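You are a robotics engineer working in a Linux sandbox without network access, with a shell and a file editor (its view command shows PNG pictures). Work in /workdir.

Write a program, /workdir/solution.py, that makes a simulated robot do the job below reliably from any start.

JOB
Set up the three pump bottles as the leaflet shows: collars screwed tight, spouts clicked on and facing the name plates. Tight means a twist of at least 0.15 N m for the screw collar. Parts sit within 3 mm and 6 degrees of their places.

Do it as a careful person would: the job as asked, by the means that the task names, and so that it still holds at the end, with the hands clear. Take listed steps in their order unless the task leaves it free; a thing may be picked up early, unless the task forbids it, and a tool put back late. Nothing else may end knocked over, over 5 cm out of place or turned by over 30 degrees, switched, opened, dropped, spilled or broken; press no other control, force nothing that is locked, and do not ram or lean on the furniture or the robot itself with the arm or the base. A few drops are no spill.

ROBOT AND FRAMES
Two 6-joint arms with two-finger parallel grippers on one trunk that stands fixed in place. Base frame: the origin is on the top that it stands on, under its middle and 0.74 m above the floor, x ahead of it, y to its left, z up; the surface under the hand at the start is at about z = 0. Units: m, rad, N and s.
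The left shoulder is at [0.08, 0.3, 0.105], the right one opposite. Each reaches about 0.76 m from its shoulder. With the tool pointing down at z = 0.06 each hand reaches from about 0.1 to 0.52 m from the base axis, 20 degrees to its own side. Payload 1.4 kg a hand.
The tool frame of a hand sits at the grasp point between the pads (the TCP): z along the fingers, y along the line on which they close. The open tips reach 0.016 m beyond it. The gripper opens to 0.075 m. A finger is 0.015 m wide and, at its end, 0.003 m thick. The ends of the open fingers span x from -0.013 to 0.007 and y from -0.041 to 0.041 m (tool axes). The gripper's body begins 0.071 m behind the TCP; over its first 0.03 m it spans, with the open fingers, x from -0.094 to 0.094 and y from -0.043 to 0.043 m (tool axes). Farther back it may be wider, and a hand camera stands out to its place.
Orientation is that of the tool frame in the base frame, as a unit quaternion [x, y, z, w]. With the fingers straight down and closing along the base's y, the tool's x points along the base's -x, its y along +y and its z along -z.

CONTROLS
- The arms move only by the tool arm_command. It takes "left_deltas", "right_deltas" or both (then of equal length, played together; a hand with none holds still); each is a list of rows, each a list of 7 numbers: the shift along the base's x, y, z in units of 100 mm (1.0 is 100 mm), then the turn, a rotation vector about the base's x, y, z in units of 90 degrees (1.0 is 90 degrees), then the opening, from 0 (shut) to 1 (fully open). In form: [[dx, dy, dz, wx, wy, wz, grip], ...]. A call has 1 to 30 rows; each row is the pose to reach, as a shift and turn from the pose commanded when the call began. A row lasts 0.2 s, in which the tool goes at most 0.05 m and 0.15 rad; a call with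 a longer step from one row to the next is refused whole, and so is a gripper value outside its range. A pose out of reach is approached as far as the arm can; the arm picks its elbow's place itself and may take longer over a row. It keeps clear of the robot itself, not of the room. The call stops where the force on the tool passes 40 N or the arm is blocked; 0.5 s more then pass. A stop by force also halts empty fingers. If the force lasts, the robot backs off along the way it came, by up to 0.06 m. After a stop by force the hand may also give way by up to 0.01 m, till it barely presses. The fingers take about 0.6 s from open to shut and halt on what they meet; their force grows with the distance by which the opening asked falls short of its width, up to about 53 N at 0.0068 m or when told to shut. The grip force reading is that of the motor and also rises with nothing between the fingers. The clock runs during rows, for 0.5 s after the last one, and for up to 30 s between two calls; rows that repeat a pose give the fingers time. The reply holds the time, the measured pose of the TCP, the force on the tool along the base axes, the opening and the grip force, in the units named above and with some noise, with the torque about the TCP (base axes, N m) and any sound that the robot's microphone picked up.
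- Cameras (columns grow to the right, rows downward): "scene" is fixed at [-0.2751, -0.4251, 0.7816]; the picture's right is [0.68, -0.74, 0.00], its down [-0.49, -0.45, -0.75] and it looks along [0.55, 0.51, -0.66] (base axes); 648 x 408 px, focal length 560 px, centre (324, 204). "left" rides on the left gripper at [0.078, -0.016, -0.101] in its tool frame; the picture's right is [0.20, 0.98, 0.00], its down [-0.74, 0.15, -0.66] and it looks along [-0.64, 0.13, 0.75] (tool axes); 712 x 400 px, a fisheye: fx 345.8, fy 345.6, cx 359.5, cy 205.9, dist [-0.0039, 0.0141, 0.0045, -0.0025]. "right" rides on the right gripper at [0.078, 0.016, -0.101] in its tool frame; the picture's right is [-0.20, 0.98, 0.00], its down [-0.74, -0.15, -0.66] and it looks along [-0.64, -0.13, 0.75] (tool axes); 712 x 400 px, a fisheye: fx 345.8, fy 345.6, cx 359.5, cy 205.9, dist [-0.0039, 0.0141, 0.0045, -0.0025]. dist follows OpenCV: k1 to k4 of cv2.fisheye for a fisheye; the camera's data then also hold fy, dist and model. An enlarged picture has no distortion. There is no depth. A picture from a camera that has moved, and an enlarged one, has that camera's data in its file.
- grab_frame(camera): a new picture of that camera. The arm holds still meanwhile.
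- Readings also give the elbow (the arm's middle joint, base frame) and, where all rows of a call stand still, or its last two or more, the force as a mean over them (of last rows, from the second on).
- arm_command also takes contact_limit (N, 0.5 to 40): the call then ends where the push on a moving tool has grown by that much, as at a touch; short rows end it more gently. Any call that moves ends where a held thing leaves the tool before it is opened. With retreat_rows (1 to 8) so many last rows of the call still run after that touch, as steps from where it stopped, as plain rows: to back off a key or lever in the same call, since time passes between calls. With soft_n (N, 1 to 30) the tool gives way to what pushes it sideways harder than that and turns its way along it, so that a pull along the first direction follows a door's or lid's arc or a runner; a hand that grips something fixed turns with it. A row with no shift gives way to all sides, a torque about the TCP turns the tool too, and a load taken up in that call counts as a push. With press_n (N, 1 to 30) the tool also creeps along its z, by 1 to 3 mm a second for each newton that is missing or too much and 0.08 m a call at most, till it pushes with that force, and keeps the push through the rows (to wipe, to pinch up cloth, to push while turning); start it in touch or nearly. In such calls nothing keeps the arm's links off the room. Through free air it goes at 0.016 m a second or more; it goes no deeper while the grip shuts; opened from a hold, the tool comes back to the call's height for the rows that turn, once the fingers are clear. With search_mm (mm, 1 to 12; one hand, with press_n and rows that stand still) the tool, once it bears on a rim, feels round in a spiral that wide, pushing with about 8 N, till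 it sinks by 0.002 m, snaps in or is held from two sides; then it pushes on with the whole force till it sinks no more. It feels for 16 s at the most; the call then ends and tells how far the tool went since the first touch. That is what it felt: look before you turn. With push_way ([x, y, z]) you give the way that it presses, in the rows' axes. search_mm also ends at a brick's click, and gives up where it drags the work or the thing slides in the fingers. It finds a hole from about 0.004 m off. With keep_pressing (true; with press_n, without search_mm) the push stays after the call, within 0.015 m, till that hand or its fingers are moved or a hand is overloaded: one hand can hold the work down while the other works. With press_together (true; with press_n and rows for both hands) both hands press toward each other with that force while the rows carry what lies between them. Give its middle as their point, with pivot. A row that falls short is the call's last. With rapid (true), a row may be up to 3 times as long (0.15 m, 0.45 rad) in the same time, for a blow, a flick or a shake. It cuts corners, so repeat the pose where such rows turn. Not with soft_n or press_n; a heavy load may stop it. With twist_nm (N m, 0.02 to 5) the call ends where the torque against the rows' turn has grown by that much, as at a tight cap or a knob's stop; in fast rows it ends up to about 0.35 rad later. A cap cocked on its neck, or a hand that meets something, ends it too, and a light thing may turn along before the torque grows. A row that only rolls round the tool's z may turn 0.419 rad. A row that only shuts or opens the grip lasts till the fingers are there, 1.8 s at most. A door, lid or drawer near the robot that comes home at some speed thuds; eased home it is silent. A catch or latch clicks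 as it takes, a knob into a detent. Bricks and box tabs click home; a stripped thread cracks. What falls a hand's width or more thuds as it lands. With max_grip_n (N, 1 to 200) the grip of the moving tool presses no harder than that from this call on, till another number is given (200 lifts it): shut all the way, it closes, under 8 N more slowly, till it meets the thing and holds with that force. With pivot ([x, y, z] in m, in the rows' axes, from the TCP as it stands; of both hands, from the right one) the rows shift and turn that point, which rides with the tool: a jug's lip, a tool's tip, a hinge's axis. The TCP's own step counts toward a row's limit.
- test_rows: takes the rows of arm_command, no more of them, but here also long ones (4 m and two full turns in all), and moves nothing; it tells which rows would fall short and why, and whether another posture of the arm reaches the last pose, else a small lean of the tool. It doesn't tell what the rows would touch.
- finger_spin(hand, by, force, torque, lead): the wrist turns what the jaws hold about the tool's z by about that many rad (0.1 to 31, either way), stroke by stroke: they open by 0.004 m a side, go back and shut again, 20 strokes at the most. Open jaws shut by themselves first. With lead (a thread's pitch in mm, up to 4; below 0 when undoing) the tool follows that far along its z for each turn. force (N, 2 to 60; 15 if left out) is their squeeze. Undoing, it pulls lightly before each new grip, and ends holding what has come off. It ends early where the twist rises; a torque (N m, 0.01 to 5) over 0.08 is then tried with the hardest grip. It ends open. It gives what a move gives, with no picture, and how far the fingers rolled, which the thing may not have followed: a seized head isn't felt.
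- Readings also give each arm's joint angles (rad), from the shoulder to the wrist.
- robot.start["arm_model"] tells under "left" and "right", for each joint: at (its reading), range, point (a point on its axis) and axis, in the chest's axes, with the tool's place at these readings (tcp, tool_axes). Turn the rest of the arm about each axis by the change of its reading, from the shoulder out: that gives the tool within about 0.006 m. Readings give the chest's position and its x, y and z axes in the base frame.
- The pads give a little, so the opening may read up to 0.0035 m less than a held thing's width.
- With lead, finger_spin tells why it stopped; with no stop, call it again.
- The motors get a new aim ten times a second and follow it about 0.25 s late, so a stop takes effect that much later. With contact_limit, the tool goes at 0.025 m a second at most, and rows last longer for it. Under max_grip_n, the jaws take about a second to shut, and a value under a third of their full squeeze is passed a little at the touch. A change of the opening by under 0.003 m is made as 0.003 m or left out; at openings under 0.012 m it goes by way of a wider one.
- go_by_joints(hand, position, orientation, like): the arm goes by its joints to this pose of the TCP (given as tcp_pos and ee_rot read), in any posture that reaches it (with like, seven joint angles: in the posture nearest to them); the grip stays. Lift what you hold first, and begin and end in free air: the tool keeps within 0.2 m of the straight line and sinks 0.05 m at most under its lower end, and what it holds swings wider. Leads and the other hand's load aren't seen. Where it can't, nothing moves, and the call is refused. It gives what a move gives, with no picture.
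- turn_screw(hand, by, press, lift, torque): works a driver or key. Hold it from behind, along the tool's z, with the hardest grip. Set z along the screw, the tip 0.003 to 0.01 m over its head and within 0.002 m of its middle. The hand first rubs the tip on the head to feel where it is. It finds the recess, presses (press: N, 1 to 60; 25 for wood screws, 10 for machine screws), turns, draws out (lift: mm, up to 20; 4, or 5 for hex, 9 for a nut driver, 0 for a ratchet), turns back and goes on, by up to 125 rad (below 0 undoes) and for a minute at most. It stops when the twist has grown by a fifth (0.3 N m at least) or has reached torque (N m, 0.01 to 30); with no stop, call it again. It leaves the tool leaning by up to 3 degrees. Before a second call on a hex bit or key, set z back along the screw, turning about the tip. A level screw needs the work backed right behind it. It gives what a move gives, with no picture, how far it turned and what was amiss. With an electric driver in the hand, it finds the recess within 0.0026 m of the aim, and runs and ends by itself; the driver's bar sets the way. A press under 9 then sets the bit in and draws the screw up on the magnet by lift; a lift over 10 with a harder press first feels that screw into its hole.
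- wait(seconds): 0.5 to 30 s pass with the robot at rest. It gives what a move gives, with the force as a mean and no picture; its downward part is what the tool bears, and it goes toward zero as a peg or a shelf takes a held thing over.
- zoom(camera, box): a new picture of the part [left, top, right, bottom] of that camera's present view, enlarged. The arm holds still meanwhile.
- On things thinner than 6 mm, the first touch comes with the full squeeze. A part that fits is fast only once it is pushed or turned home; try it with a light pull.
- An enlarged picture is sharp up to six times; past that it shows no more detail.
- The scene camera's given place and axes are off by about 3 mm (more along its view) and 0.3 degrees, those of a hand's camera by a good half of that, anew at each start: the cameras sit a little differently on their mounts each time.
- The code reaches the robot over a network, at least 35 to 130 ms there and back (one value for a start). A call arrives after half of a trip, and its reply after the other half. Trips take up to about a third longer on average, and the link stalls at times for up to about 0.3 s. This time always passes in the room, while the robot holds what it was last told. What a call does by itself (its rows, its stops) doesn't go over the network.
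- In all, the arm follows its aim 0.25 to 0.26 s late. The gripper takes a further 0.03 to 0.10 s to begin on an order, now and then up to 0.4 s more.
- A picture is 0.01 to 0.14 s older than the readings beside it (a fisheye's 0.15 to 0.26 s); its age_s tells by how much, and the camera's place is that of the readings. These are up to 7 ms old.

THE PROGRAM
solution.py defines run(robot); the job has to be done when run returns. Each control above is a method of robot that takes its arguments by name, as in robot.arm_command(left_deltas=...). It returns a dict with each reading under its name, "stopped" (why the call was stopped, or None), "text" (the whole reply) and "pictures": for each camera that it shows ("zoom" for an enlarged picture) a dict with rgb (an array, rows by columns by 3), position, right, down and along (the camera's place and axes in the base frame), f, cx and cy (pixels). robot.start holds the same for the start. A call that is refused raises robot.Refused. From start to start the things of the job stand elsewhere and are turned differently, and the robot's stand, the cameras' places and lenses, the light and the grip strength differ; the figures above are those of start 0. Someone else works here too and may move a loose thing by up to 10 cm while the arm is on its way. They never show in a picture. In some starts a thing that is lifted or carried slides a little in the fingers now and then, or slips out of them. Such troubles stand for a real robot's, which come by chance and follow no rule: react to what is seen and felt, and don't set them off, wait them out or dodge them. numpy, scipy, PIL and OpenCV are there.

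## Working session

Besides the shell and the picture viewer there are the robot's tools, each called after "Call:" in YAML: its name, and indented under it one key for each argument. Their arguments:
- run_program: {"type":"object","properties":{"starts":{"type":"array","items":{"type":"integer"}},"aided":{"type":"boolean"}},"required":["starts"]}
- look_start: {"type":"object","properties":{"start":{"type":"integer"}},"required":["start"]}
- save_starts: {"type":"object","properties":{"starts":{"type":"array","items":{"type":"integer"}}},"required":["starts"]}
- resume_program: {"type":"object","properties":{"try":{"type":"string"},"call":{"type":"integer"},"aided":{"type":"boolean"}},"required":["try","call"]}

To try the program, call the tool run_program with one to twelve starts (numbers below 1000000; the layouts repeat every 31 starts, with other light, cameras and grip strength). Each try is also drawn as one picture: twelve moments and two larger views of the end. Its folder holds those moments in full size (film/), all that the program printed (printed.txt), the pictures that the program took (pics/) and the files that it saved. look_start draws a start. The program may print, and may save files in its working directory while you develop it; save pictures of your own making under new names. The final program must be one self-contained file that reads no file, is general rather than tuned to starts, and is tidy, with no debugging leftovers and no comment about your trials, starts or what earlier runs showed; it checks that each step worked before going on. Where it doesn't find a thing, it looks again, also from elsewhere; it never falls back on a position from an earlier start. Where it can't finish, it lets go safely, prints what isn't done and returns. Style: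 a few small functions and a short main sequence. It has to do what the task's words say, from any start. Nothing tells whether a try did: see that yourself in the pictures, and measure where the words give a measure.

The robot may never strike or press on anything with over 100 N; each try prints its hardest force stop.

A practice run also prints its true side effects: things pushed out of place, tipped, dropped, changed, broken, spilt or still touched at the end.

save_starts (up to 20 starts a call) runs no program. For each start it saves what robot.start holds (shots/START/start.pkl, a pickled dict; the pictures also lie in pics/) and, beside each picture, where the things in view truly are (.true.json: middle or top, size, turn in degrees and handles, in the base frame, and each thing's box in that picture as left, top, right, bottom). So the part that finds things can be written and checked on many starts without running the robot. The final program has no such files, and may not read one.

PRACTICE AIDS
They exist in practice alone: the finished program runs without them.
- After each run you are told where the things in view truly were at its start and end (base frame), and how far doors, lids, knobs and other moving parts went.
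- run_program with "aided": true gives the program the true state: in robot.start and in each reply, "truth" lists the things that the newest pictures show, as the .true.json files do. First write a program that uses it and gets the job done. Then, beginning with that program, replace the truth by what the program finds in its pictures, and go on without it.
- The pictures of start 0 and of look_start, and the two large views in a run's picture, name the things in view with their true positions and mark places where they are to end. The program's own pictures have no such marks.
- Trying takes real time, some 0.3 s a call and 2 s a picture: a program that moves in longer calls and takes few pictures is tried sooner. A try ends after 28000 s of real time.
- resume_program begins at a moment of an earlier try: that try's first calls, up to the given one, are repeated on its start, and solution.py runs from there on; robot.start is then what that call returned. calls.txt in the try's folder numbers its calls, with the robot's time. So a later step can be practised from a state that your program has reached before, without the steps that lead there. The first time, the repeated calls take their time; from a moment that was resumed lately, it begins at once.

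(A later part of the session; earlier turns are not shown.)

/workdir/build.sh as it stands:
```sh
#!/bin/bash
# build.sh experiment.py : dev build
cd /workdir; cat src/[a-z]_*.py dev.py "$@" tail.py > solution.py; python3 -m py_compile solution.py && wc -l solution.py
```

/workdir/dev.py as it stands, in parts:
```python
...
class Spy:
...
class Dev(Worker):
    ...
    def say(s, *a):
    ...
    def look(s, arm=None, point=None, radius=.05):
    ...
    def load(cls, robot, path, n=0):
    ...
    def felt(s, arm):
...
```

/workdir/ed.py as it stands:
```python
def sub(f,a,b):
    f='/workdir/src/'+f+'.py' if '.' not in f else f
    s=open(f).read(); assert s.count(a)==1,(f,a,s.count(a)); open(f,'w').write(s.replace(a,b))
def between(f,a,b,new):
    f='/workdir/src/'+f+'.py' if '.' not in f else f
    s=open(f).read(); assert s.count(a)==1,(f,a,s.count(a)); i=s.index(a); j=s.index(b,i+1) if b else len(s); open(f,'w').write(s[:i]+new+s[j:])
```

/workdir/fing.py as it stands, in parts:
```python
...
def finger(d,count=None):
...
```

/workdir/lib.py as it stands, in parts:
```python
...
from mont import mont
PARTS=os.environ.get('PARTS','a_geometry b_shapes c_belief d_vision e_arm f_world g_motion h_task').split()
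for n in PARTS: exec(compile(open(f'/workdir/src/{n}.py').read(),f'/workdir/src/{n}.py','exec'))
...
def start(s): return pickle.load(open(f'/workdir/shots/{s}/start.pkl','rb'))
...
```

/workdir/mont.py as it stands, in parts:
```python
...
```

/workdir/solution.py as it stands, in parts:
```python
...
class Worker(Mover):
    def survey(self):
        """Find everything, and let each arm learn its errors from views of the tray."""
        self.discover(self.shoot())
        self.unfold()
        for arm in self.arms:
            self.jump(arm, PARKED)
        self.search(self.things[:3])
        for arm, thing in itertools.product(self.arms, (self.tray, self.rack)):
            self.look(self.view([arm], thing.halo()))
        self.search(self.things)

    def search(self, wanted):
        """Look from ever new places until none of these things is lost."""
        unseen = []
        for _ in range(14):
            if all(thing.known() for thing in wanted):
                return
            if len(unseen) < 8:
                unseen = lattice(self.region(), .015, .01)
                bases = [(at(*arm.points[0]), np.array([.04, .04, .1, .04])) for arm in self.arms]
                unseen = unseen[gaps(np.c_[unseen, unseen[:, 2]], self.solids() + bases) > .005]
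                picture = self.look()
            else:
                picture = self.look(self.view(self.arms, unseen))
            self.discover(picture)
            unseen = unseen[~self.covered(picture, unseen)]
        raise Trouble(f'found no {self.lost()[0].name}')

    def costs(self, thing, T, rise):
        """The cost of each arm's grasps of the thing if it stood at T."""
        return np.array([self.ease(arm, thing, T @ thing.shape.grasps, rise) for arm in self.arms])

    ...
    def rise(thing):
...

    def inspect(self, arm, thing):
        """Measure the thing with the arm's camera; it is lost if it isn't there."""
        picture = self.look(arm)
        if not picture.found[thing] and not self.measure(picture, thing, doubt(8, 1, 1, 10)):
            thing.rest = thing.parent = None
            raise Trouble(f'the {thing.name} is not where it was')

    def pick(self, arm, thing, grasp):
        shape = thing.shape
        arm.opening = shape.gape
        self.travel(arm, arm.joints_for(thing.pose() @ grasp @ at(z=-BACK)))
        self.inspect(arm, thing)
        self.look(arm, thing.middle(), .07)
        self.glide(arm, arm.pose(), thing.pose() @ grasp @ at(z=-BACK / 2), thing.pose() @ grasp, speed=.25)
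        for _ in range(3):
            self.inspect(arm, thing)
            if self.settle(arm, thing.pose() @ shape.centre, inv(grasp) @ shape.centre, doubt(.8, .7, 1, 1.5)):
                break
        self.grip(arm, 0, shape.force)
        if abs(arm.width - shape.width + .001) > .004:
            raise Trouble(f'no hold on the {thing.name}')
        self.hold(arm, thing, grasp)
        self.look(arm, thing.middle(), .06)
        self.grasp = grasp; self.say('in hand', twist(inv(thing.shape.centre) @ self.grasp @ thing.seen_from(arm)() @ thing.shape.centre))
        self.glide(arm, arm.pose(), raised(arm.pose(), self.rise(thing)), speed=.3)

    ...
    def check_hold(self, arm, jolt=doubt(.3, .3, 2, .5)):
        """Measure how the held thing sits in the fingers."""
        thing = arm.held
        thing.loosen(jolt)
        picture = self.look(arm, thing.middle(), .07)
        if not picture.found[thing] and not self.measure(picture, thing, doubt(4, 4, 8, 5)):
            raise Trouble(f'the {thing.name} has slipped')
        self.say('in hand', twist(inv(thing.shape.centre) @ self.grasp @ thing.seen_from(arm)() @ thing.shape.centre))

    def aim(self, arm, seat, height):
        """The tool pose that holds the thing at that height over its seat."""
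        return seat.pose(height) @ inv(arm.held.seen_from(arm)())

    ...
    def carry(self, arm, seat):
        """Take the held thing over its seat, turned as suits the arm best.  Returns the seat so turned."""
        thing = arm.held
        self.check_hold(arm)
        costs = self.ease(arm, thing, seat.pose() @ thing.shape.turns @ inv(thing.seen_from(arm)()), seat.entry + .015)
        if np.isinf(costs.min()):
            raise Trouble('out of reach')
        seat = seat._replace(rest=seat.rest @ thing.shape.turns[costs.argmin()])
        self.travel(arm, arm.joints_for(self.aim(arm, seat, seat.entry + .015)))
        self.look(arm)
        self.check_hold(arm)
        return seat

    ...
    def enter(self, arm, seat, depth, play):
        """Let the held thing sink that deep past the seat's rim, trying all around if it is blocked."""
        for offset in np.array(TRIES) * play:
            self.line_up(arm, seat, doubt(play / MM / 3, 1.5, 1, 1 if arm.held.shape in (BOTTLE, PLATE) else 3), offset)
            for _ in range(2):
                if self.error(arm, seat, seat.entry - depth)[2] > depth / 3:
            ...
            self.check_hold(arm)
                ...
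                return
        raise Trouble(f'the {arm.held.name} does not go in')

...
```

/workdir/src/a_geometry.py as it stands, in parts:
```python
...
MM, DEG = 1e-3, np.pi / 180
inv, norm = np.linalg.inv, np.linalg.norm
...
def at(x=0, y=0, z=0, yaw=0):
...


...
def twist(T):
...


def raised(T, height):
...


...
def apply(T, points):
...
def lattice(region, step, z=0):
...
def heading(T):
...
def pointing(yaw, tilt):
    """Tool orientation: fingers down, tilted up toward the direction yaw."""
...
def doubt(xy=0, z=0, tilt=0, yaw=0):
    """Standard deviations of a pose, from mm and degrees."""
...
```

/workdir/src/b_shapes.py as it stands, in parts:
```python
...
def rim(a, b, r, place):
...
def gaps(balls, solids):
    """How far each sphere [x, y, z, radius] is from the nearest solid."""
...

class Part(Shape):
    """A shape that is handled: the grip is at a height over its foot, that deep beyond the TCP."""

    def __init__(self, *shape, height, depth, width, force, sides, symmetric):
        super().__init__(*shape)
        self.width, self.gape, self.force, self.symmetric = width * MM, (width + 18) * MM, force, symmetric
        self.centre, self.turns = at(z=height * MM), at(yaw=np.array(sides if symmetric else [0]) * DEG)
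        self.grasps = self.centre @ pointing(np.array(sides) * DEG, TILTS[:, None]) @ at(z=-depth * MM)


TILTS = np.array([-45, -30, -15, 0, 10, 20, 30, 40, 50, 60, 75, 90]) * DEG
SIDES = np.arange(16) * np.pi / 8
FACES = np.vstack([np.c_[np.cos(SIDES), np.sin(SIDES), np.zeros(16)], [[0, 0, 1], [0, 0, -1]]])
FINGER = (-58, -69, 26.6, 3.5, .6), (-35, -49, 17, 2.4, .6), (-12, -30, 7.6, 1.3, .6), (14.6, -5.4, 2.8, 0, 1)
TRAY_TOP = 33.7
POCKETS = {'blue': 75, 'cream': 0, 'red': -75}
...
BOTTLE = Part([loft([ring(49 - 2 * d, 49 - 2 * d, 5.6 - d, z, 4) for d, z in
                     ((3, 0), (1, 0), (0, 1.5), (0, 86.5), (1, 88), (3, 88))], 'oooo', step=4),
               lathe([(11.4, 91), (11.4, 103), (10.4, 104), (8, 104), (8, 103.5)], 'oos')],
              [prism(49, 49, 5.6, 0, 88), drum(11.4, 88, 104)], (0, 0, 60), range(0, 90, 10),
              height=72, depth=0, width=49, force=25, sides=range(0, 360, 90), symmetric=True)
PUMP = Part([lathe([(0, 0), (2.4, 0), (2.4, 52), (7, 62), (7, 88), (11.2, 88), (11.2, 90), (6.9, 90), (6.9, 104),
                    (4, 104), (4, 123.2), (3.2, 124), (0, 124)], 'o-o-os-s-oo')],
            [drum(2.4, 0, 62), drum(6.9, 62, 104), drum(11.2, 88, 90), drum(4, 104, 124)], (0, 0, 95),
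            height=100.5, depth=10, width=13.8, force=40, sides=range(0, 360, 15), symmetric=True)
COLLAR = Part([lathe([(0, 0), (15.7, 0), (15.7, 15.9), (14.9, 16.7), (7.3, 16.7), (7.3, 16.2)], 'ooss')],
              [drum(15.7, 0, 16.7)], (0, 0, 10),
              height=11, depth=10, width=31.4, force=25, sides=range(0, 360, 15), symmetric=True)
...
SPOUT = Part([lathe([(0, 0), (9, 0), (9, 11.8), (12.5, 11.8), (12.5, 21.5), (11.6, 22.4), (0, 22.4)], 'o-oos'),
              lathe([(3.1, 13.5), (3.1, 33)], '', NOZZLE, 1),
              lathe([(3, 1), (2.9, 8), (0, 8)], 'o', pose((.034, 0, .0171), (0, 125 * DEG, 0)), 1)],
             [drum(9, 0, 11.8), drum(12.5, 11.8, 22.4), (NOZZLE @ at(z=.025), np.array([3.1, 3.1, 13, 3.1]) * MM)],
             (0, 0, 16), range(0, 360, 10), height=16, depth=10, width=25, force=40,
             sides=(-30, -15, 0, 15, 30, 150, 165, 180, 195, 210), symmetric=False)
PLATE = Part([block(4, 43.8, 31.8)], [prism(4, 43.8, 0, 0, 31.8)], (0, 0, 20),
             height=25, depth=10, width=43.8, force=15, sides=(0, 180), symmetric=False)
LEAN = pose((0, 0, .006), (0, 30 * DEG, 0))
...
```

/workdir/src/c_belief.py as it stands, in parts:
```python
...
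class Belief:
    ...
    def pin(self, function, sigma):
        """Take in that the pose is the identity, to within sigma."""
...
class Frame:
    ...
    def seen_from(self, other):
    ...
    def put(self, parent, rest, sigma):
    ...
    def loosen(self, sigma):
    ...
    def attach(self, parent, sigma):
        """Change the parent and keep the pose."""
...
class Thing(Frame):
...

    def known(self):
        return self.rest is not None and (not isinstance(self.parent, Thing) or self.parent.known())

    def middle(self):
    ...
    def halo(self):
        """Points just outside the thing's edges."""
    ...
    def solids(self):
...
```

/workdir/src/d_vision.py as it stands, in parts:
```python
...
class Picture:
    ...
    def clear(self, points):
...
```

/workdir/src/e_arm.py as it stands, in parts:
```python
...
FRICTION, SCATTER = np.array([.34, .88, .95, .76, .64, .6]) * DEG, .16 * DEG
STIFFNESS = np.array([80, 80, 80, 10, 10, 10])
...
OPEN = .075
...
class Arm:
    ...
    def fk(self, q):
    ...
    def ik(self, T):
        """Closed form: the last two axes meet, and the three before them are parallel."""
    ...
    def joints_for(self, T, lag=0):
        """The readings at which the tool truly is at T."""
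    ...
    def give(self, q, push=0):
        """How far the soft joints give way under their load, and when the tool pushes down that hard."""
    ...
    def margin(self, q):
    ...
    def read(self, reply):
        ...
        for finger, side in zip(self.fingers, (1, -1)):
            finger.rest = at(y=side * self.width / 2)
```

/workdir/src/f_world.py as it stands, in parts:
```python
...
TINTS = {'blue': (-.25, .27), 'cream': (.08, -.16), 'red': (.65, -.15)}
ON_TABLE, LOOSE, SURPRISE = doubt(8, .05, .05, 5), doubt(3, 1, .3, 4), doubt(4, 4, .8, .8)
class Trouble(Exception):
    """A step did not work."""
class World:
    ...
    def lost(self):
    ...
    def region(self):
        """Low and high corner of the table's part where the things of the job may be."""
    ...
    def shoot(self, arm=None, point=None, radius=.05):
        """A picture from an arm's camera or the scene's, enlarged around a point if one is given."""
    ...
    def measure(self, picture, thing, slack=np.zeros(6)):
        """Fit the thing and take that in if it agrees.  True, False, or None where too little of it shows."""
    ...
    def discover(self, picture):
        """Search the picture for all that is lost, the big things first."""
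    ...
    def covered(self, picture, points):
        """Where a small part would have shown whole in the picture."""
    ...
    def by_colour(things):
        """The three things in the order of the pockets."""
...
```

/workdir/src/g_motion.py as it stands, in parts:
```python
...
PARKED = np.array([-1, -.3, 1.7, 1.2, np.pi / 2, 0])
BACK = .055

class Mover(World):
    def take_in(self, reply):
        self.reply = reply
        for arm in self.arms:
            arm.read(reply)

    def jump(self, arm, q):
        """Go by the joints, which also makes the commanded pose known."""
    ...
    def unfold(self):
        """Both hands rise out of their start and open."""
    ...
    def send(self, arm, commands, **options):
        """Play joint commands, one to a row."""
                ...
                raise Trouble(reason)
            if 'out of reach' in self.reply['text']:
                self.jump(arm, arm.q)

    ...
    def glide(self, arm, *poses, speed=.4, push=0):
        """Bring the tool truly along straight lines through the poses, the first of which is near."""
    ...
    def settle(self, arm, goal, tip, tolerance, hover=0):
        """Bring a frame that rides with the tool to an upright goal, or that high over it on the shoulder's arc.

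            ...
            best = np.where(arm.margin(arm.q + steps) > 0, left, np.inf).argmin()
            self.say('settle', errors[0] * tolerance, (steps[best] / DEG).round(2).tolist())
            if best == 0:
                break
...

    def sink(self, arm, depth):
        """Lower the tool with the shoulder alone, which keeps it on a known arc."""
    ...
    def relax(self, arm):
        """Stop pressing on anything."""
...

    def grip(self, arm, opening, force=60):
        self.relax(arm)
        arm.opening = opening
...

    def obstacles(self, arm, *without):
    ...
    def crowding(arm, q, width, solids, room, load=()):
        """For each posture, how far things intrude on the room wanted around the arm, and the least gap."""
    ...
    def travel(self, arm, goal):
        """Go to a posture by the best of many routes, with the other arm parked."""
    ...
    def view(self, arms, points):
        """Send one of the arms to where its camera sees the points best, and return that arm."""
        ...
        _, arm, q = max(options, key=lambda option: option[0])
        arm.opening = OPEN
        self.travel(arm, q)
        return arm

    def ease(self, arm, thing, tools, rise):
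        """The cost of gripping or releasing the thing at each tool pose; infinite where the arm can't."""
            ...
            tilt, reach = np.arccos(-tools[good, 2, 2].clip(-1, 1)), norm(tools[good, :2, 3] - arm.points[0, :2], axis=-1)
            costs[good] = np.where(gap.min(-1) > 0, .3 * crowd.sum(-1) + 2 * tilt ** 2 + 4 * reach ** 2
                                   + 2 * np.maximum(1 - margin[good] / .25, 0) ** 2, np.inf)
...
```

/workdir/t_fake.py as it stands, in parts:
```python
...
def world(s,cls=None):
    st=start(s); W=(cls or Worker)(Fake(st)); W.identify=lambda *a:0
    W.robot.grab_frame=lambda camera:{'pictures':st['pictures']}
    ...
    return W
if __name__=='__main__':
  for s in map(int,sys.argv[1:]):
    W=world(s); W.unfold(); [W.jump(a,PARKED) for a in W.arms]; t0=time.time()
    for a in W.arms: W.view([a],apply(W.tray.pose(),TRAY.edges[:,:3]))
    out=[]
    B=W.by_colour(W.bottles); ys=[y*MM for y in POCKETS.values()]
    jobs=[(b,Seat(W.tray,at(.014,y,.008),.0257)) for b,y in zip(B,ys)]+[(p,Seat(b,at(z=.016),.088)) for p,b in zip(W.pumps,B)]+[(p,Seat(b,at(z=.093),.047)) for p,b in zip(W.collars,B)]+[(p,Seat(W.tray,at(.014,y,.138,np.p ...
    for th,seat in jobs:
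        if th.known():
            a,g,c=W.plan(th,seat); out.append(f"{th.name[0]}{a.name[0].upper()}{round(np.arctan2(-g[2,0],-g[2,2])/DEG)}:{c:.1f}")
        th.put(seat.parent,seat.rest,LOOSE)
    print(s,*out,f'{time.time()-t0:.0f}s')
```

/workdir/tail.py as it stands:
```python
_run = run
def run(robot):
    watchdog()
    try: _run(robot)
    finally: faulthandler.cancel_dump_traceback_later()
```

```bash
cd /workdir && cp -r src old/src_$(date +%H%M) && cat > /tmp/e.py <<'EOF'
from ed import *
between('b_shapes', 'class Part(Shape):', 'TILTS = ', '''class Part(Shape):
    """A shape that is handled: the grip is at a height over its foot, that deep beyond the TCP.

    To pick it up, the hand aims as if it stood with the lean, and then lifts it by the rise."""

    def __init__(self, *shape, height, depth, width, force, sides, symmetric, slack=18, rise=35, lean=(0, 0, 0)):
        super().__init__(*shape)
        self.width, self.gape, self.rise = width * MM, (width + slack) * MM, rise * MM
        self.centre, self.force, self.symmetric = at(z=height * MM), force, symmetric
        self.turns = at(yaw=np.array(sides if symmetric else [0]) * DEG)
        self.lean = self.centre @ pose(turn=np.array(lean) * DEG) @ inv(self.centre)
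        self.grasps = self.centre @ pointing(np.array(sides) * DEG, TILTS[:, None]) @ at(z=-depth * MM)


''')
sub('b_shapes', "force=40, sides=range(0, 360, 15), symmetric=True)", "force=40, sides=range(0, 360, 15), symmetric=True, rise=100)")
sub('b_shapes', "force=15, sides=(0, 180), symmetric=False)", "force=15, sides=(0,), symmetric=False, slack=10, lean=(6, 0, 3))")
sub('b_shapes', "40, 50, 60, 75, 90]) * DEG", "40, 47, 55, 65, 80]) * DEG")
sub('e_arm', """            finger.rest = at(y=side * self.width / 2)
""", """            finger.put(self, at(y=side * self.width / 2), [.1 * MM, .6 * MM, .1 * MM, 0, 0, 0])
""")
sub('g_motion', """        self.reply = reply
""", """        self.reply = reply
        self.snapped |= 'snap' in reply['text']
""")
sub('g_motion', """class Mover(World):
""", """class Mover(World):
    snapped = False

""")
sub('g_motion', """        arm.opening = OPEN
        self.travel(arm, q)
""", """        self.travel(arm, q)
""")
sub('g_motion', """            self.say('settle', errors[0] * tolerance, (steps[best] / DEG).round(2).tolist())
""", "")
sub('g_motion', """    def grip(self, arm, opening, force=60):
""", """    def press(self, arm, push):
        \"\"\"Push down with that force.\"\"\"
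        goal = arm.q + arm.give(arm.q, push)
        self.send(arm, arm.command + np.linspace(0, 1.5, 7)[1:, None].clip(0, 1) * (goal - arm.command))

    def grip(self, arm, opening, force=60):
""")
sub('c_belief', """    def known(self):
""", """    def lose(self):
        self.rest = self.parent = None
        self.tints = []

    def known(self):
""")
EOF
python3 /tmp/e.py
cat > src/h_task.py <<'EOF'
# ---------------------------------------------------------------- handling parts

class Seat(collections.namedtuple('Seat', 'parent rest clear gates')):
    """Where a part belongs on its parent, and the height over that at which it is well clear.

    Each gate is the height of a rim that it has to pass, how deep it then sinks, and its play there."""

    def pose(self, height=0):
        return raised(self.parent.pose() @ self.rest if self.parent else self.rest, height)


TRIES = (0, 0), (0, 0), (1, 0), (-1, 0), (0, 1), (0, -1), (2, 0), (-2, 0), (1, 1), (-1, -1), (1, -1), (-1, 1)
PITCH, SCREWED, TIGHT = .003, .0931, .3


class Worker(Mover):
    def survey(self):
        """Find everything, and let each arm learn its errors from views of the tray."""
        self.discover(self.shoot())
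        self.unfold()
        for arm in self.arms:
            self.jump(arm, PARKED)
        self.search(self.things[:3])
        for arm, thing in itertools.product(self.arms, (self.tray, self.rack)):
            self.look(self.view([arm], thing.halo()))
        self.search(self.things)

    def search(self, wanted):
        """Look from ever new places until none of these things is lost."""
        unseen = []
        for _ in range(14):
            if all(thing.known() for thing in wanted):
                return
            if len(unseen) < 8:
                unseen = lattice(self.region(), .015, .01)
                bases = [(at(*arm.points[0]), np.array([.04, .04, .1, .04])) for arm in self.arms]
                unseen = unseen[gaps(np.c_[unseen, unseen[:, 2]], self.solids() + bases) > .005]
                picture = self.look()
            else:
                picture = self.look(self.view(self.arms, unseen))
            self.discover(picture)
            unseen = unseen[~self.covered(picture, unseen)]
        raise Trouble(f'found no {self.lost()[0].name}')

    def costs(self, thing, T, rise):
        """The cost of each arm's grasps of the thing if it stood at T."""
        return np.array([self.ease(arm, thing, T @ thing.shape.grasps, rise) for arm in self.arms])

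    def choose(self, thing, here, there):
        """The least cost of a move between places with these costs, with its arm and grasp."""
        total = here + (there.min(-1, keepdims=True) if thing.shape.symmetric else there)
        total += .5 * np.array([norm(arm.q - PARKED) < .2 for arm in self.arms])[:, None, None]
        k, *grasp = np.unravel_index(total.argmin(), total.shape)
        return total.min(), self.arms[k], thing.shape.grasps[tuple(grasp)]

    def ends(self, thing, seat):
        return self.costs(thing, thing.pose() @ thing.shape.lean, thing.shape.rise), self.costs(thing, seat.pose(), seat.clear)

    def plan(self, thing, seat):
        return self.choose(thing, *self.ends(thing, seat))

    def free_places(self, thing):
        """Some poses in which the thing could stand on the table with room around it."""
        spots = lattice(self.tray.pose()[:2, 3] + [[-.2, -.25], [.12, .25]], .02, .02)
        spots = spots[gaps(np.c_[spots, np.full(len(spots), .06)], self.solids(thing)) > 0]
        return [at(x, y, 0, self.rng.uniform(0, 2 * np.pi)) for x, y, _ in self.rng.permutation(spots)[:100]]

    def stopover(self, thing, seat):
        """A place on the table where the thing can be taken up anew, in a way that suits the seat."""
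        here, there = self.ends(thing, seat)

        def cost(T):
            between = self.costs(thing, T, thing.shape.rise)
            return self.choose(thing, here, between)[0] + self.choose(thing, between, there)[0]
        return Seat(None, min(self.free_places(thing), key=cost), .02, ())

    def inspect(self, arm, thing):
        """Measure the thing with the arm's camera; it is lost if it isn't there."""
        picture = self.look(arm)
        if not picture.found[thing] and not self.measure(picture, thing, doubt(8, 1, 1, 10)):
            thing.lose()
            raise Trouble(f'the {thing.name} is not where it was')

    def approach(self, arm, thing, grasp):
        """Bring the open fingers around the thing."""
        arm.opening = thing.shape.gape
        self.travel(arm, arm.joints_for(thing.pose() @ grasp @ at(z=-BACK)))
        self.inspect(arm, thing)
        self.look(arm, thing.middle(), .07)
        self.glide(arm, arm.pose(), thing.pose() @ grasp @ at(z=-BACK / 2), thing.pose() @ grasp, speed=.25)

    def clasp(self, arm, thing, grasp, force):
        """Centre the fingers on the thing and shut them."""
        shape = thing.shape
        for _ in range(3):
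            self.inspect(arm, thing)
            if self.settle(arm, thing.pose() @ shape.centre, inv(grasp) @ shape.centre, doubt(.8, .7, 1, 1.5)):
                break
        self.grip(arm, 0, force)
        if abs(arm.width - shape.width + .001) > .004:
            raise Trouble(f'no hold on the {thing.name}')

    def pick(self, arm, thing, grasp):
        """Lift the thing.  It then rides with the hand, which has centred and squared it."""
        shape = thing.shape
        self.approach(arm, thing, shape.lean @ grasp)
        self.clasp(arm, thing, shape.lean @ grasp, shape.force)
        arm.held, thing.rest = thing, thing.rest @ shape.lean
        thing.attach(arm, doubt(1, .5, 1, 2))
        square = shape.centre @ at(yaw=np.arctan2(-grasp[0, 1], grasp[1, 1]))
        self.belief.pin(lambda X: inv(square) @ grasp @ thing.seen_from(arm)(X) @ square,
                        np.array([1, .3 * MM, 1, .4 * DEG, 1, .5 * DEG if shape is BOTTLE else 1]))
        self.look(arm, thing.middle(), .06)
        self.glide(arm, arm.pose(), raised(arm.pose(), shape.rise), speed=.3)

    def check_hold(self, arm, jolt=doubt(.3, .3, 2, .5)):
        """Measure how the held thing sits in the fingers."""
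        thing = arm.held
        thing.loosen(jolt)
        picture = self.look(arm, thing.middle(), .07)
        if not picture.found[thing] and not self.measure(picture, thing, doubt(4, 4, 8, 5)):
            raise Trouble(f'the {thing.name} has slipped')

    def aim(self, arm, seat, height):
        """The tool pose that holds the thing at that height over its seat."""
        return seat.pose(height) @ inv(arm.held.seen_from(arm)())

    def height(self, arm, seat):
        return (inv(seat.pose()) @ arm.held.pose())[2, 3]

    def carry(self, arm, seat):
        """Take the held thing over its seat, turned as suits the arm best.  Returns the seat so turned."""
        thing = arm.held
        self.check_hold(arm)
        costs = self.ease(arm, thing, seat.pose() @ thing.shape.turns @ inv(thing.seen_from(arm)()), seat.clear, -.003)
        if np.isinf(costs.min()):
            raise Trouble('out of reach')
        seat = seat._replace(rest=seat.rest @ thing.shape.turns[costs.argmin()])
        self.travel(arm, arm.joints_for(self.aim(arm, seat, seat.clear)))
        self.look(arm)
        self.check_hold(arm)
        return seat

    def line_up(self, arm, seat, rim, tolerance, offset):
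        """Hold the thing just over the rim.  The offset is along the tool's tilt and across it."""
        self.glide(arm, arm.pose(), self.aim(arm, seat, rim + .006), speed=.2)
        shift = pose(apply(at(yaw=heading(arm.pose())), np.array([[*offset, 0]]))[0])
        self.look(None, seat.pose(rim)[:3, 3], .06)
        for _ in range(3):
            self.check_hold(arm, doubt(.05, .05, .2, .1))
            if self.settle(arm, shift @ seat.pose(rim), arm.held.seen_from(arm)(), tolerance, .004):
                break

    def enter(self, arm, seat, rim, depth, play):
        """Let the held thing sink that deep past the rim, trying all around if it is blocked."""
        tolerance = doubt(play / MM / 3, 1.5, 1, 5 if arm.held.shape in (PUMP, COLLAR) else 1)
        for offset in np.array(TRIES) * play:
            self.line_up(arm, seat, rim, tolerance, offset)
            for _ in range(2):
                if self.height(arm, seat) > rim - .7 * depth:
                    self.sink(arm, self.height(arm, seat) - rim + depth)
            self.check_hold(arm)
            if self.height(arm, seat) < rim - depth / 2:
                return
        raise Trouble(f'the {arm.held.name} does not go in')

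    def lower(self, arm, seat):
        """Let the held thing down on its seat."""
        for _ in range(6):
            height = self.height(arm, seat)
            if height < .002:
                return
            self.glide(arm, arm.pose(), self.aim(arm, seat, max(height - .04, 0)), speed=.2)
            self.check_hold(arm, doubt(.3, .3, 1, .5))
        raise Trouble(f'the {arm.held.name} does not go down')

    def click(self, arm):
        for push in range(10, 40, 5):
            if not self.snapped:
                self.press(arm, push)
        if not self.snapped:
            raise Trouble('the spout does not click on')

    def release(self, arm, seat):
        thing, arm.held = arm.held, None
        self.grip(arm, thing.shape.gape - .003)
        thing.put(seat.parent, seat.rest, doubt(1, .7, .5, 2))
        self.back_off(arm)
        self.inspect(arm, thing)

    def back_off(self, arm):
        self.glide(arm, arm.pose(), arm.pose() @ at(z=-BACK))

    def move(self, thing, seat):
        """Take the thing to the seat."""
        if thing.parent not in self.arms:
            cost, arm, grasp = self.plan(thing, seat)
            if np.isinf(cost):
                raise Trouble(f'the {thing.name} is out of reach')
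            self.pick(arm, thing, grasp)
        arm, self.snapped = thing.parent, False
        seat = self.carry(arm, seat)
        for gate in seat.gates:
            self.enter(arm, seat, *gate)
        if thing.shape is SPOUT and seat.parent:
            self.click(arm)
        else:
            self.lower(arm, seat)
        self.release(arm, seat)

    def longest_stroke(self, collar):
        """The arm that can turn the collar farthest in one go, and its grasps in clockwise order."""
        circles = COLLAR.centre @ pointing(np.arange(270, -270, -10) * DEG, TILTS[4:8, None]) @ at(z=-.008)
        strokes = [(arm, run[2:-1]) for arm in self.arms for circle in circles
                   for run in np.split(circle, np.flatnonzero(np.isinf(self.ease(arm, collar, collar.pose() @ circle, 0))))]
        return max(strokes, key=lambda stroke: len(stroke[1]))

    def stroke(self, arm, collar, grasps, force, step):
        """Turn the collar by steps of so many grasps until it is tight, and swing back.  Returns the twist felt."""
        self.clasp(arm, collar, grasps[0], force)
        drops = PITCH * np.arange(len(grasps)) / 36
        tools = raised(collar.pose() @ grasps, -drops)
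        for k in range(0, len(grasps) - 1, step):
            self.glide(arm, *tools[k:k + step + 1], speed=.9, push=2)
            torque = ((arm.command - arm.q - FRICTION) * STIFFNESS)[5]
            if torque > TIGHT:
                break
        self.grip(arm, COLLAR.gape)
        collar.rest = at(z=max(collar.rest[2, 3] - drops[-1], SCREWED))
        collar.loosen(doubt(.2, .7))
        self.glide(arm, *collar.pose() @ grasps[:k + step + 1][::-1], speed=.9)
        self.inspect(arm, collar)
        return torque

    def screw(self, collar, bottle):
        """Run the collar down in a light grip, then tighten it.  The pads slip before harm is done."""
        def gap():
            return collar.seen_from(bottle)()[2, 3] - SCREWED
        collar.put(bottle, at(z=SCREWED + gap()), doubt(.3, .7, .3))
        arm, grasps = self.longest_stroke(collar)
        if len(grasps) < 4:
            raise Trouble('the collar is out of reach')
        self.approach(arm, collar, grasps[0])
        for _ in range(130 // len(grasps)):
            if gap() > .0006:
                self.stroke(arm, collar, grasps, 12, len(grasps))
        for force in 30, 35, 42, 50, 60:
            if gap() < .0015 and self.stroke(arm, collar, grasps, force, 2) > TIGHT:
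                return self.back_off(arm)
        raise Trouble('the collar does not get tight')


EOF
cat > src/i_job.py <<'EOF'
# ---------------------------------------------------------------- the job

class Job(Worker):
    def __init__(self, robot):
        super().__init__(robot)
        self.seated = {}

    def seat(self, shape, colour):
        y = POCKETS[colour] * MM
        if shape is BOTTLE:
            return Seat(self.tray, at(.014, y, .008), .041, [(.0257, .008, .002)])
        if shape is PLATE:
            return Seat(self.tray, at(-.037, y, .024), .025, [(.0097, .006, .001)])
        if shape is PUMP:
            return Seat(self.seated[BOTTLE, colour], at(z=.016), .103, [(.088, .012, .004)])
        pump = self.seated[PUMP, colour]
        if shape is COLLAR:
            return Seat(pump, at(z=.083), .056, [(.026, .008, .003), (.007, .006, .001)])
        return Seat(pump, at(z=.114, yaw=heading(self.tray.seen_from(pump)()) + np.pi), .025, [(.01, .008, .001)])

    def open_pairs(self, things):
        """Each of the things that isn't seated, with the colour of each free seat that it may take."""
        shape = things[0].shape
        pairs = zip(self.by_colour(things), POCKETS) if shape in (BOTTLE, PLATE) else itertools.product(things, POCKETS)
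        return [(thing, colour) for thing, colour in pairs
                if thing not in self.seated.values() and (shape, colour) not in self.seated]

    def install(self, things):
        """Seat the one of the things that is easiest to seat, and return the colour of its seat."""
        self.search(self.things)
        shape = things[0].shape

        def cost(pair):
            return -1 if pair[0].parent in self.arms else self.plan(pair[0], self.seat(shape, pair[1]))[0]
        thing, colour = min(self.open_pairs(things), key=cost)
        if np.isinf(cost((thing, colour))) and shape is not PLATE:
            self.move(thing, self.stopover(thing, self.seat(shape, colour)))
        self.move(thing, self.seat(shape, colour))
        self.seated[shape, colour] = thing
        return colour

    def recover(self):
        """Get the hands into free air after trouble."""
        for arm in self.arms:
            thing = arm.held
            if thing and arm.width < thing.shape.width - .005:
                thing.lose()
                arm.held = None
            if arm.held:
                self.relax(arm)
                self.glide(arm, arm.pose(), raised(arm.pose(), thing.shape.rise), speed=.3)
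            elif norm(arm.q - PARKED) > .2:
                self.grip(arm, min(max(arm.opening, arm.width + .012), OPEN))
                self.back_off(arm)

    def insist(self, step, *arguments):
        for attempts_left in range(4, -1, -1):
            try:
                return step(*arguments)
            except Trouble as trouble:
                print('Trouble:', trouble)
                if not attempts_left:
                    raise
                self.recover()

    def assemble(self, things):
        for _ in POCKETS:
            colour = self.insist(self.install, things)
            if things is self.collars:
                self.insist(self.screw, self.seated[COLLAR, colour], self.seated[BOTTLE, colour])


EOF
python3 - <<'EOF'
from ed import *
sub('g_motion', "def ease(self, arm, thing, tools, rise):", "def ease(self, arm, thing, tools, rise, least=0):")
sub('g_motion', "np.where(gap.min(-1) > 0, .3", "np.where(gap.min(-1) > least, .3")
sub('lib.py', "g_motion h_task'", "g_motion h_task i_job'")
sub('t_fake.py', "(cls or Worker)", "(cls or Job)")
between('t_fake.py', "if __name__=='__main__':", None, '''if __name__=='__main__':
  for s in map(int,sys.argv[1:]):
    W=world(s); W.unfold(); [W.jump(a,PARKED) for a in W.arms]; t0=time.time(); out=[]
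    for p,c in zip(W.plates,('cream','blue','red')): p.tints=[TINTS[c]]
    for ths in (W.bottles,W.pumps,W.collars,W.spouts,W.plates):
        sh=ths[0].shape
        for _ in range(3):
            P=[p for p in W.open_pairs(ths) if p[0].known()]
            if not P: th,col=W.open_pairs(ths)[0]; out.append('?')
            else:
                th,col=min(P,key=lambda p:W.plan(p[0],W.seat(sh,p[1]))[0]); seat=W.seat(sh,col)
                c,a,g=W.plan(th,seat)
                if np.isinf(c) and sh is not PLATE:
                    so=W.stopover(th,seat); c,a,g=W.plan(th,so); out.append(f"[{a.name[0].upper()}{round(np.arctan2(-g[2,0],-g[2,2])/DEG)}:{c:.1f}]"); th.put(None,so.rest,LOOSE); c,a,g=W.plan(th,seat)
                out.append(f"{th.name[0]}{a.name[0].upper()}{round(np.arctan2(-g[2,0],-g[2,2])/DEG)}:{c:.1f}")
            seat=W.seat(sh,col); th.put(seat.parent,seat.rest,LOOSE); W.seated[sh,col]=th
            if sh is COLLAR: a,g=W.longest_stroke(th); out.append(f'({a.name[0]}{len(g)})')
    print(s,*out,f'{time.time()-t0:.0f}s',flush=True)
''')
EOF
(timeout 560 python3 t_fake.py 0 1 2 3 4 5 6 7 8 9 > /tmp/a.txt 2>&1 &  timeout 560 python3 t_fake.py 10 11 12 13 14 15 16 17 18 19 > /tmp/b.txt 2>&1; wait); cat /tmp/a.txt /tmp/b.txt
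```

```text
0 bL10:1.3 bR20:2.0 bR20:2.5 pL30:2.3 pL30:2.5 pL30:2.8 cL20:2.0 (l13) cL20:2.9 (l13) ? (r12) sL30:3.1 sL-30:3.5 [R0:1.0] sR20:2.2 nL40:4.5 nL-45:inf nL-45:inf 19s
1 bR10:1.7 bR20:2.1 bR20:2.4 pL30:2.6 pL30:3.0 pL40:4.1 cR20:1.9 (r13) cL20:1.9 (l12) [L10:2.7] cR20:2.0 (r12) sR20:2.0 sR-30:2.7 sR30:3.2 nL40:4.2 nL40:4.5 nL40:5.0 31s
2 bR10:1.4 bR20:1.9 bR10:2.1 pL30:2.6 pL30:3.0 pL40:4.2 cR20:2.0 (r12) cL20:2.1 (l12) cL20:3.3 (r12) sR20:2.5 sL-30:3.7 sL40:4.6 nL40:4.3 nL40:4.5 nL40:5.0 13s
3 bR10:1.2 bR10:1.7 bR10:1.7 pR30:3.1 pL30:3.7 pL40:4.4 cR20:1.9 (r12) cR20:2.1 (r13) cR20:3.0 (r13) sR20:1.5 sR20:1.6 [L0:0.9] sR20:2.3 nR40:4.7 nR40:4.8 nR40:6.3 23s
4 bR10:1.4 bR10:1.7 bR20:2.0 pL30:2.6 pL30:3.1 pL40:4.1 cR20:1.9 (r13) cL20:1.9 (l12) cR20:2.9 (r12) sR20:1.9 sR20:4.0 [R10:1.5] sR30:2.5 nL40:4.1 nL40:4.3 nL40:4.9 22s
5 bR10:1.7 bR20:2.3 bR10:2.7 pL40:3.8 pR47:4.9 pL47:5.1 cR20:1.9 (r12) cR20:2.1 (r13) cR20:2.6 (r12) sR20:1.8 sR20:2.1 [R0:0.7] sR20:1.9 nR40:4.4 nL40:4.8 nR40:4.9 23s
6 bL10:1.6 bL20:2.4 bL20:2.6 pL30:2.3 pL30:2.6 pL30:2.9 cL20:2.0 (l13) cL-15:2.7 (l13) cL-30:3.7 (r12) sL20:2.1 sR30:3.2 [R0:1.2] sL20:2.2 nL40:4.1 nL40:4.5 nL-45:inf 22s
7 bR10:1.3 bR20:1.9 bR20:2.5 pL30:2.5 pL30:2.9 pL40:4.1 cR20:2.0 (r12) cL20:2.1 (l12) cL20:3.3 (r12) sR20:2.4 [L0:0.7] sL20:2.1 [R0:0.9] sR20:2.1 nL40:4.2 nL40:4.4 nL40:4.9 31s
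8 bR20:2.1 bL20:2.3 bL20:2.4 pL30:2.5 pL30:2.7 pL30:3.1 cL20:1.8 (l13) cL20:2.0 (l12) cL20:2.3 (r12) sL20:2.2 sL20:2.9 [R0:0.8] sR30:2.4 nL40:5.0 nL40:5.3 nL-45:inf 21s
9 bR10:1.2 bR10:1.6 bR20:2.2 pL30:2.3 pL30:2.6 pL30:3.0 cL20:1.8 (l13) cL20:2.0 (l13) cR20:3.0 (r13) sR20:1.8 [L0:1.4] sL20:1.6 [R10:2.1] sR20:2.2 nL40:4.0 nL40:4.6 nL-45:inf 32s
10 bR10:1.3 bR10:1.3 bR20:2.3 pL30:2.7 pL40:3.9 pL47:5.1 cR20:1.9 (r12) cR20:2.2 (r12) cL20:2.4 (l12) sR20:1.8 sR30:2.8 sR-30:3.3 nL40:4.3 nL40:4.4 nR40:4.7 14s
11 bR10:1.3 bR10:1.3 bR10:1.9 pL40:3.9 pR47:4.8 pL47:5.1 cR20:2.0 (r12) cR20:2.2 (r13) cR20:2.6 (r12) sR20:3.2 [R0:0.8] sR20:1.9 [R10:1.5] sR20:1.6 nR40:4.7 nR40:4.8 nR40:4.9 30s
12 bR10:1.3 bL10:1.7 bR20:2.0 pL30:2.3 pL30:2.5 pL30:2.8 cL20:2.0 (l13) cL20:2.6 (l13) cR-30:4.2 (r12) sR20:2.3 sL30:3.1 [R0:0.8] sR30:2.4 nL40:3.8 nL40:4.0 nL40:4.4 22s
13 bR10:1.7 bR10:1.8 bR20:2.3 pR30:2.5 pR30:2.6 pR30:2.8 cR20:1.7 (r12) cR-15:1.9 (r13) cR20:2.3 (r13) sR20:1.8 sR20:2.0 [R0:1.0] sR20:1.5 nL-45:inf nL-45:inf nL-45:inf 19s
14 bL10:1.6 bR20:2.0 bL20:2.0 pL30:2.3 pL30:2.6 pL30:2.9 cL20:1.9 (l13) cR20:2.1 (r12) cL20:2.6 (l13) sL20:2.1 sR20:2.6 sR30:3.1 nL40:4.0 nL40:4.5 nL-45:inf 13s
15 bL10:1.8 bR20:2.1 bR20:2.5 pL30:2.3 pL30:2.6 pL30:2.9 cL20:2.3 (l13) cL20:3.0 (l13) cL-30:4.7 (r12) sL20:1.8 sL20:2.7 sL30:3.7 nL40:3.8 nL40:4.1 nL40:4.5 13s
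16 bR20:2.3 bR20:2.6 bL30:3.2 pL30:2.4 pL30:2.7 pL30:3.1 cL20:1.9 (l13) cL20:2.1 (l13) cR-30:4.0 (r12) sL20:2.1 sL20:2.7 sL47:5.4 nL40:3.9 nL40:4.2 nL40:4.6 14s
17 bL10:1.4 bR20:2.2 bR20:2.6 pL30:2.5 pL30:2.7 pL30:3.1 cL20:1.8 (l13) cR20:2.1 (r12) cL-30:3.2 (l12) sR30:2.7 sR30:3.7 [L10:1.6] sL20:1.6 nL40:4.0 nL40:4.2 nL40:4.6 22s
18 bR10:1.9 bR20:2.0 bR20:2.3 pL30:2.7 pL30:3.1 pL40:4.3 cR20:1.8 (r12) cL20:2.1 (l12) cL-30:3.5 (r12) sR20:1.9 sL20:2.2 sL40:4.3 nL40:4.3 nL40:4.5 nL40:5.1 14s
19 bR10:1.7 bR20:2.3 bL20:2.4 pL30:2.6 pL30:3.1 pL40:4.2 cL20:2.0 (l12) cR20:2.0 (r13) cR20:2.4 (r12) sR20:2.2 sR20:2.8 [R0:0.8] sR30:2.5 nL40:4.2 nL40:4.4 nL40:5.0 22s
```

```bash
cd /workdir && cat > t_plate.py <<'EOF'
from t_fake import *
for s in map(int,sys.argv[1:]):
    W=world(s)
    ys=[y*MM for y in POCKETS.values()]
    for b,p,c,sp,y in zip(W.bottles,W.pumps,W.collars,W.spouts,ys):
        b.put(W.tray,at(.014,y,.008),LOOSE); p.put(b,at(z=.016),LOOSE); c.put(b,at(z=.093),LOOSE); sp.put(b,at(z=.13,yaw=np.pi),LOOSE)
    print(s,'tray',(W.tray.pose()[:2,3]/MM).round(),round(heading(W.tray.pose())/DEG),'rack',(W.rack.pose()[:2,3]/MM).round(),round(heading(W.rack.pose())/DEG))
    tilts=np.arange(20,71,5); print('          ',*[f'{t:3d}' for t in tilts])
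    def show(pl,T,rise,arm):
        tools=T@PLATE.centre@pointing(0,tilts*DEG)@at(z=-.010)
        q=arm.joints_for(np.stack([tools@at(z=-BACK),tools,raised(tools,rise)],-3)); m=arm.margin(q)
        gap=W.crowding(arm,q.clip(*arm.range.T),PLATE.gape,W.obstacles(arm,pl),.006)[1]
        def f(i):
            if m[i].min()<3*DEG:
                k=m[i].argmin(); j=np.minimum(q[i,k]-arm.range[:,0],arm.range[:,1]-q[i,k]).argmin(); return ' '+'BTR'[k]+str(j+1 if abs(q[i,k]).max()<5 else 'x')
            return f'{gap[i].min()/MM:3.0f}' if gap[i].argmin() else f'{gap[i].min()/MM:2.0f}b'
        return ' '.join(f(i) for i in range(len(tilts)))
    for pl,y in zip(W.plates,[ys[1],ys[0],ys[2]]):
        for arm in W.arms: print('  ',arm.name[0],'pick ',show(pl,pl.pose()@PLATE.lean,.035,arm),'   put',show(pl,W.tray.pose()@at(-.037,y,.024),.025,arm))
        pl.put(W.tray,at(-.037,y,.024),LOOSE)
EOF
timeout 550 python3 t_plate.py 0 6 8 9 13 14; python3 - <<'EOF'
import pickle, numpy as np
st=pickle.load(open('/workdir/shots/0/start.pkl','rb')); print(np.round(st['arm_model']['left']['range'],2).tolist())
EOF
```

```text
0 tray [335.  50.] 0 rack [312. 278.] -15
            20  25  30  35  40  45  50  55  60  65  70
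   l pick  -23 -32 -36 -48b -57b -56b -49b  B2  B2  B4  B6    put -19  -9  -7  -4   3   7   7   7   7   1 -11
   r pick   Bx  Bx  Bx  Bx  Bx  Bx  Bx  Bx  Bx  Bx  Bx    put -19  -9  -7  -4   3   7   7   7   7   1 -11
   l pick    5   5   4 -8b -19b -26b -26b -24b  T3  T3  B2    put -19  -9  -7  -4   3   7   7   7   7   1 -11
   r pick   Bx  Bx  Bx  Bx  Bx  Bx  Bx  Bx  Bx  Bx  Bx    put -19  -9  -7  -4   3   7   7   7   7   1 -11
   l pick    5   5   4   4   4   4   3  -9 -22 -33  B3    put -19  -9  -7  -4   3   7   7   7   7   1 -11
   r pick   Bx  Bx  Bx  Bx  Bx  Bx  Bx  Bx  Bx  Bx  Bx    put -19  -9  -7  -4   3   7   7   7   7   1 -11
6 tray [336.  57.] 0 rack [332. 294.] -6
            20  25  30  35  40  45  50  55  60  65  70
   l pick    3  -5 -16b -30b -41b -45b -41b -43b  T3  T3  T2    put -19  -9  -7  -4   3   7   7   7   7   1 -11
   r pick   Bx  Bx  Bx  Bx  Bx  Bx  Bx  Bx  Bx  Bx  Bx    put -19  -9  -7  -4   3   7   7   7   7   1 -11
   l pick    5   5   4   4   4  0b -2b  1b  -4  T3  T3    put -19  -9  -7  -4   3   7   7   7   7   1 -11
   r pick   Bx  Bx  Bx  Bx  Bx  Bx  Bx  Bx  Bx  Bx  Bx    put  B4  -9  -7  -4   3   7   7   7   7   1 -11
   l pick    5   5   4   4   4   4   3  -9 -22 -33  B3    put -19  -9  -7  -4   3   7   7   7   7   1 -11
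   r pick   Bx  Bx  Bx  Bx  Bx  Bx  Bx  Bx  Bx  Bx  Bx    put -19  -9  -7  -4   3   7   7   7   7   1 -11
8 tray [346.  67.] 0 rack [420. 267.] 6
            20  25  30  35  40  45  50  55  60  65  70
   l pick   -1  -1  -2  -2  -1  -2  -1  -1  -4 -17 -29    put -19  -9  -7  -4   3   7   7   7   7   1 -11
   r pick   Bx  Bx  Bx  Bx  Rx  Rx  -1  -1  -1 -13 -26    put -19  -9  -7  -4   3   7   7   7   7   1 -11
   l pick    5   5   4   4   4   4  -0  -2  -4 -17 -29    put -19  -9  -7  -4   3   7   7   7   7   1 -11
   r pick   Bx  Bx  Bx  Bx  Bx  Bx  Rx  Rx -1b -13 -26    put  Bx  B4  -7  -4   3   7   7   7   7   1 -11
   l pick    5   5   4   4   4   4   0  -9 -22 -33 -29    put -19  -9  -7  -4   3   7   7   7   7   1 -11
   r pick   Bx  Bx  Bx  Bx  Bx  Bx  Bx  Bx  Tx  Rx -26    put -19  -9  -7  -4   3   7   7   7   7   1 -11
9 tray [296.   2.] 0 rack [325. 239.] -12
            20  25  30  35  40  45  50  55  60  65  70
   l pick    5   5  3b -8b -16b -21b -20b -18b -20b  T3  T3    put -19  -9  -7  -4   3   7   7  7b  5b -8b -11
   r pick   Bx  Bx  Bx  Bx  Bx  Bx  Bx  Bx  Bx  Bx  Bx    put -19  -9  -7  -4   3   7   7   7  6b -7b -11
   l pick    5   5   4   4   4   4   4   4  -4  T3  T3    put -19  -9  -7  -4   3   7   7   7   7   1 -11
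   r pick   Bx  Bx  Bx  Bx  Bx  Bx  Bx  Bx  Bx  Bx  Bx    put -19  -9  -7  -4   3   7   7   7   7   1 -11
   l pick    5   5   4   4   4   4   3  -9 -22 -33  B3    put -19  -9  -7  -4   3   7   7   7   7   1 -11
   r pick   Bx  Bx  Bx  Bx  Bx  Bx  Bx  Bx  Rx -31 -26    put -19  -9  -7  -4   3   7   7   7   7   1 -11
13 tray [ 339. -252.] 4 rack [ 381. -130.] 5
            20  25  30  35  40  45  50  55  60  65  70
   l pick   Bx  Bx  Bx  Bx  Bx  Bx  Bx  Bx  Bx  Bx  Bx    put  Bx  Bx  Bx  Bx  Bx  Bx  Bx  Bx  Bx  Bx  Bx
   r pick  -28 -28 -26 -23 -23 -20 -12 -12 -12 -13  B3    put -19  -9  -7  -4 -9b -19b -24b -23b -21b  T3  B2
   l pick   Bx  Bx  Bx  Bx  Bx  Bx  Bx  Bx  Bx -24 -29    put  Bx  Bx  Bx  Bx  Bx  Bx  Bx   7  4b -8b -13b
   r pick  -16 -25 -33 -35 -39 -39 -36 -28 -24 -24 -26    put -19  -9  -7  -4   3   7   7   7   7   1  T3
   l pick   Bx  Bx  Bx  Bx  Bx  Bx  Bx  Bx  Bx -40 -42    put  Bx  Bx  Bx  Bx  Bx  Bx  Bx  Bx  Bx  Bx  Bx
   r pick  -17 -16 -16 -15 -22b -29b -31 -40 -36 -40 -42    put -19  -9  -7  -4 -15b -26b -32b -30b -25b  T3  T3
14 tray [333.  57.] 0 rack [350. 298.] -3
            20  25  30  35  40  45  50  55  60  65  70
   l pick    5   5  2b -10b -20b -26b -26b -24b  T3  T3  T3    put -19  -9  -7  -4   3   7   7   7   7   1 -11
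   r pick   Bx  Bx  Bx  Bx  Bx  Bx  Bx  Bx  Bx  Bx  Bx    put -19  -9  -7  -4   3   7   7   7   7   1 -11
   l pick    5   5   4   4   4   4   4   4  -4 -17  B3    put -19  -9  -7  -4   3   7   7   7   7   1 -11
   r pick   Bx  Bx  Bx  Bx  Bx  Bx  Bx  Bx  Bx  Bx  Bx    put  B4  -9  -7  -4   3   7   7   7   7   1 -11
   l pick    5   5   4   4   4   4   3  -9 -22 -33 -29    put -19  -9  -7  -4   3   7   7   7   7   1 -11
   r pick   Bx  Bx  Bx  Bx  Bx  Bx  Bx  Bx  Bx  Bx  Bx    put -19  -9  -7  -4   3   7   7   7   7   1 -11
[[-2.58, 3.02], [-1.54, 2.06], [0.0, 0.0], [0.03, 3.05], [-1.54, 1.54], [0.03, 3.11], [-2.06, 2.06]]
```

```bash
cd /workdir && cat > x9.py <<'EOF'
def run(robot):
    w = Dev(Spy(robot)); w.unfold(); arm = w.arms[1]
    for tilt in (0, 20, 35, 40, 47):
        for y in (-.316, -.28, -.35):
            xs = np.arange(.36, .18, -.006)[:30]
            T = at(xs, y, .052) @ pointing(0, tilt * DEG) @ at(z=-.01)
            w.jump(arm, arm.ik(raised(T[0], .15)))
            S = arm.fk(arm.command)
            rows = np.c_[(T - S)[:, :3, 3] * 10, twist(T @ inv(S))[:, 3:] / (90 * DEG), np.ones(len(T))].tolist()
            r = robot.test_rows(right_deltas=rows)
            q = arm.ik(T); gap = w.crowding(arm, q.clip(*arm.range.T), .05, [], .006)[1]
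            print(tilt, y, 'my limit row', np.argmax(gap < 0) + 1, 'x', xs[np.argmax(gap < 0)].round(3), 'margin row', np.argmax(arm.margin(q) < 0) + 1, r['text'][:260].replace('\n', ' '))
EOF
./build.sh x9.py
```

```text
1425 solution.py
```

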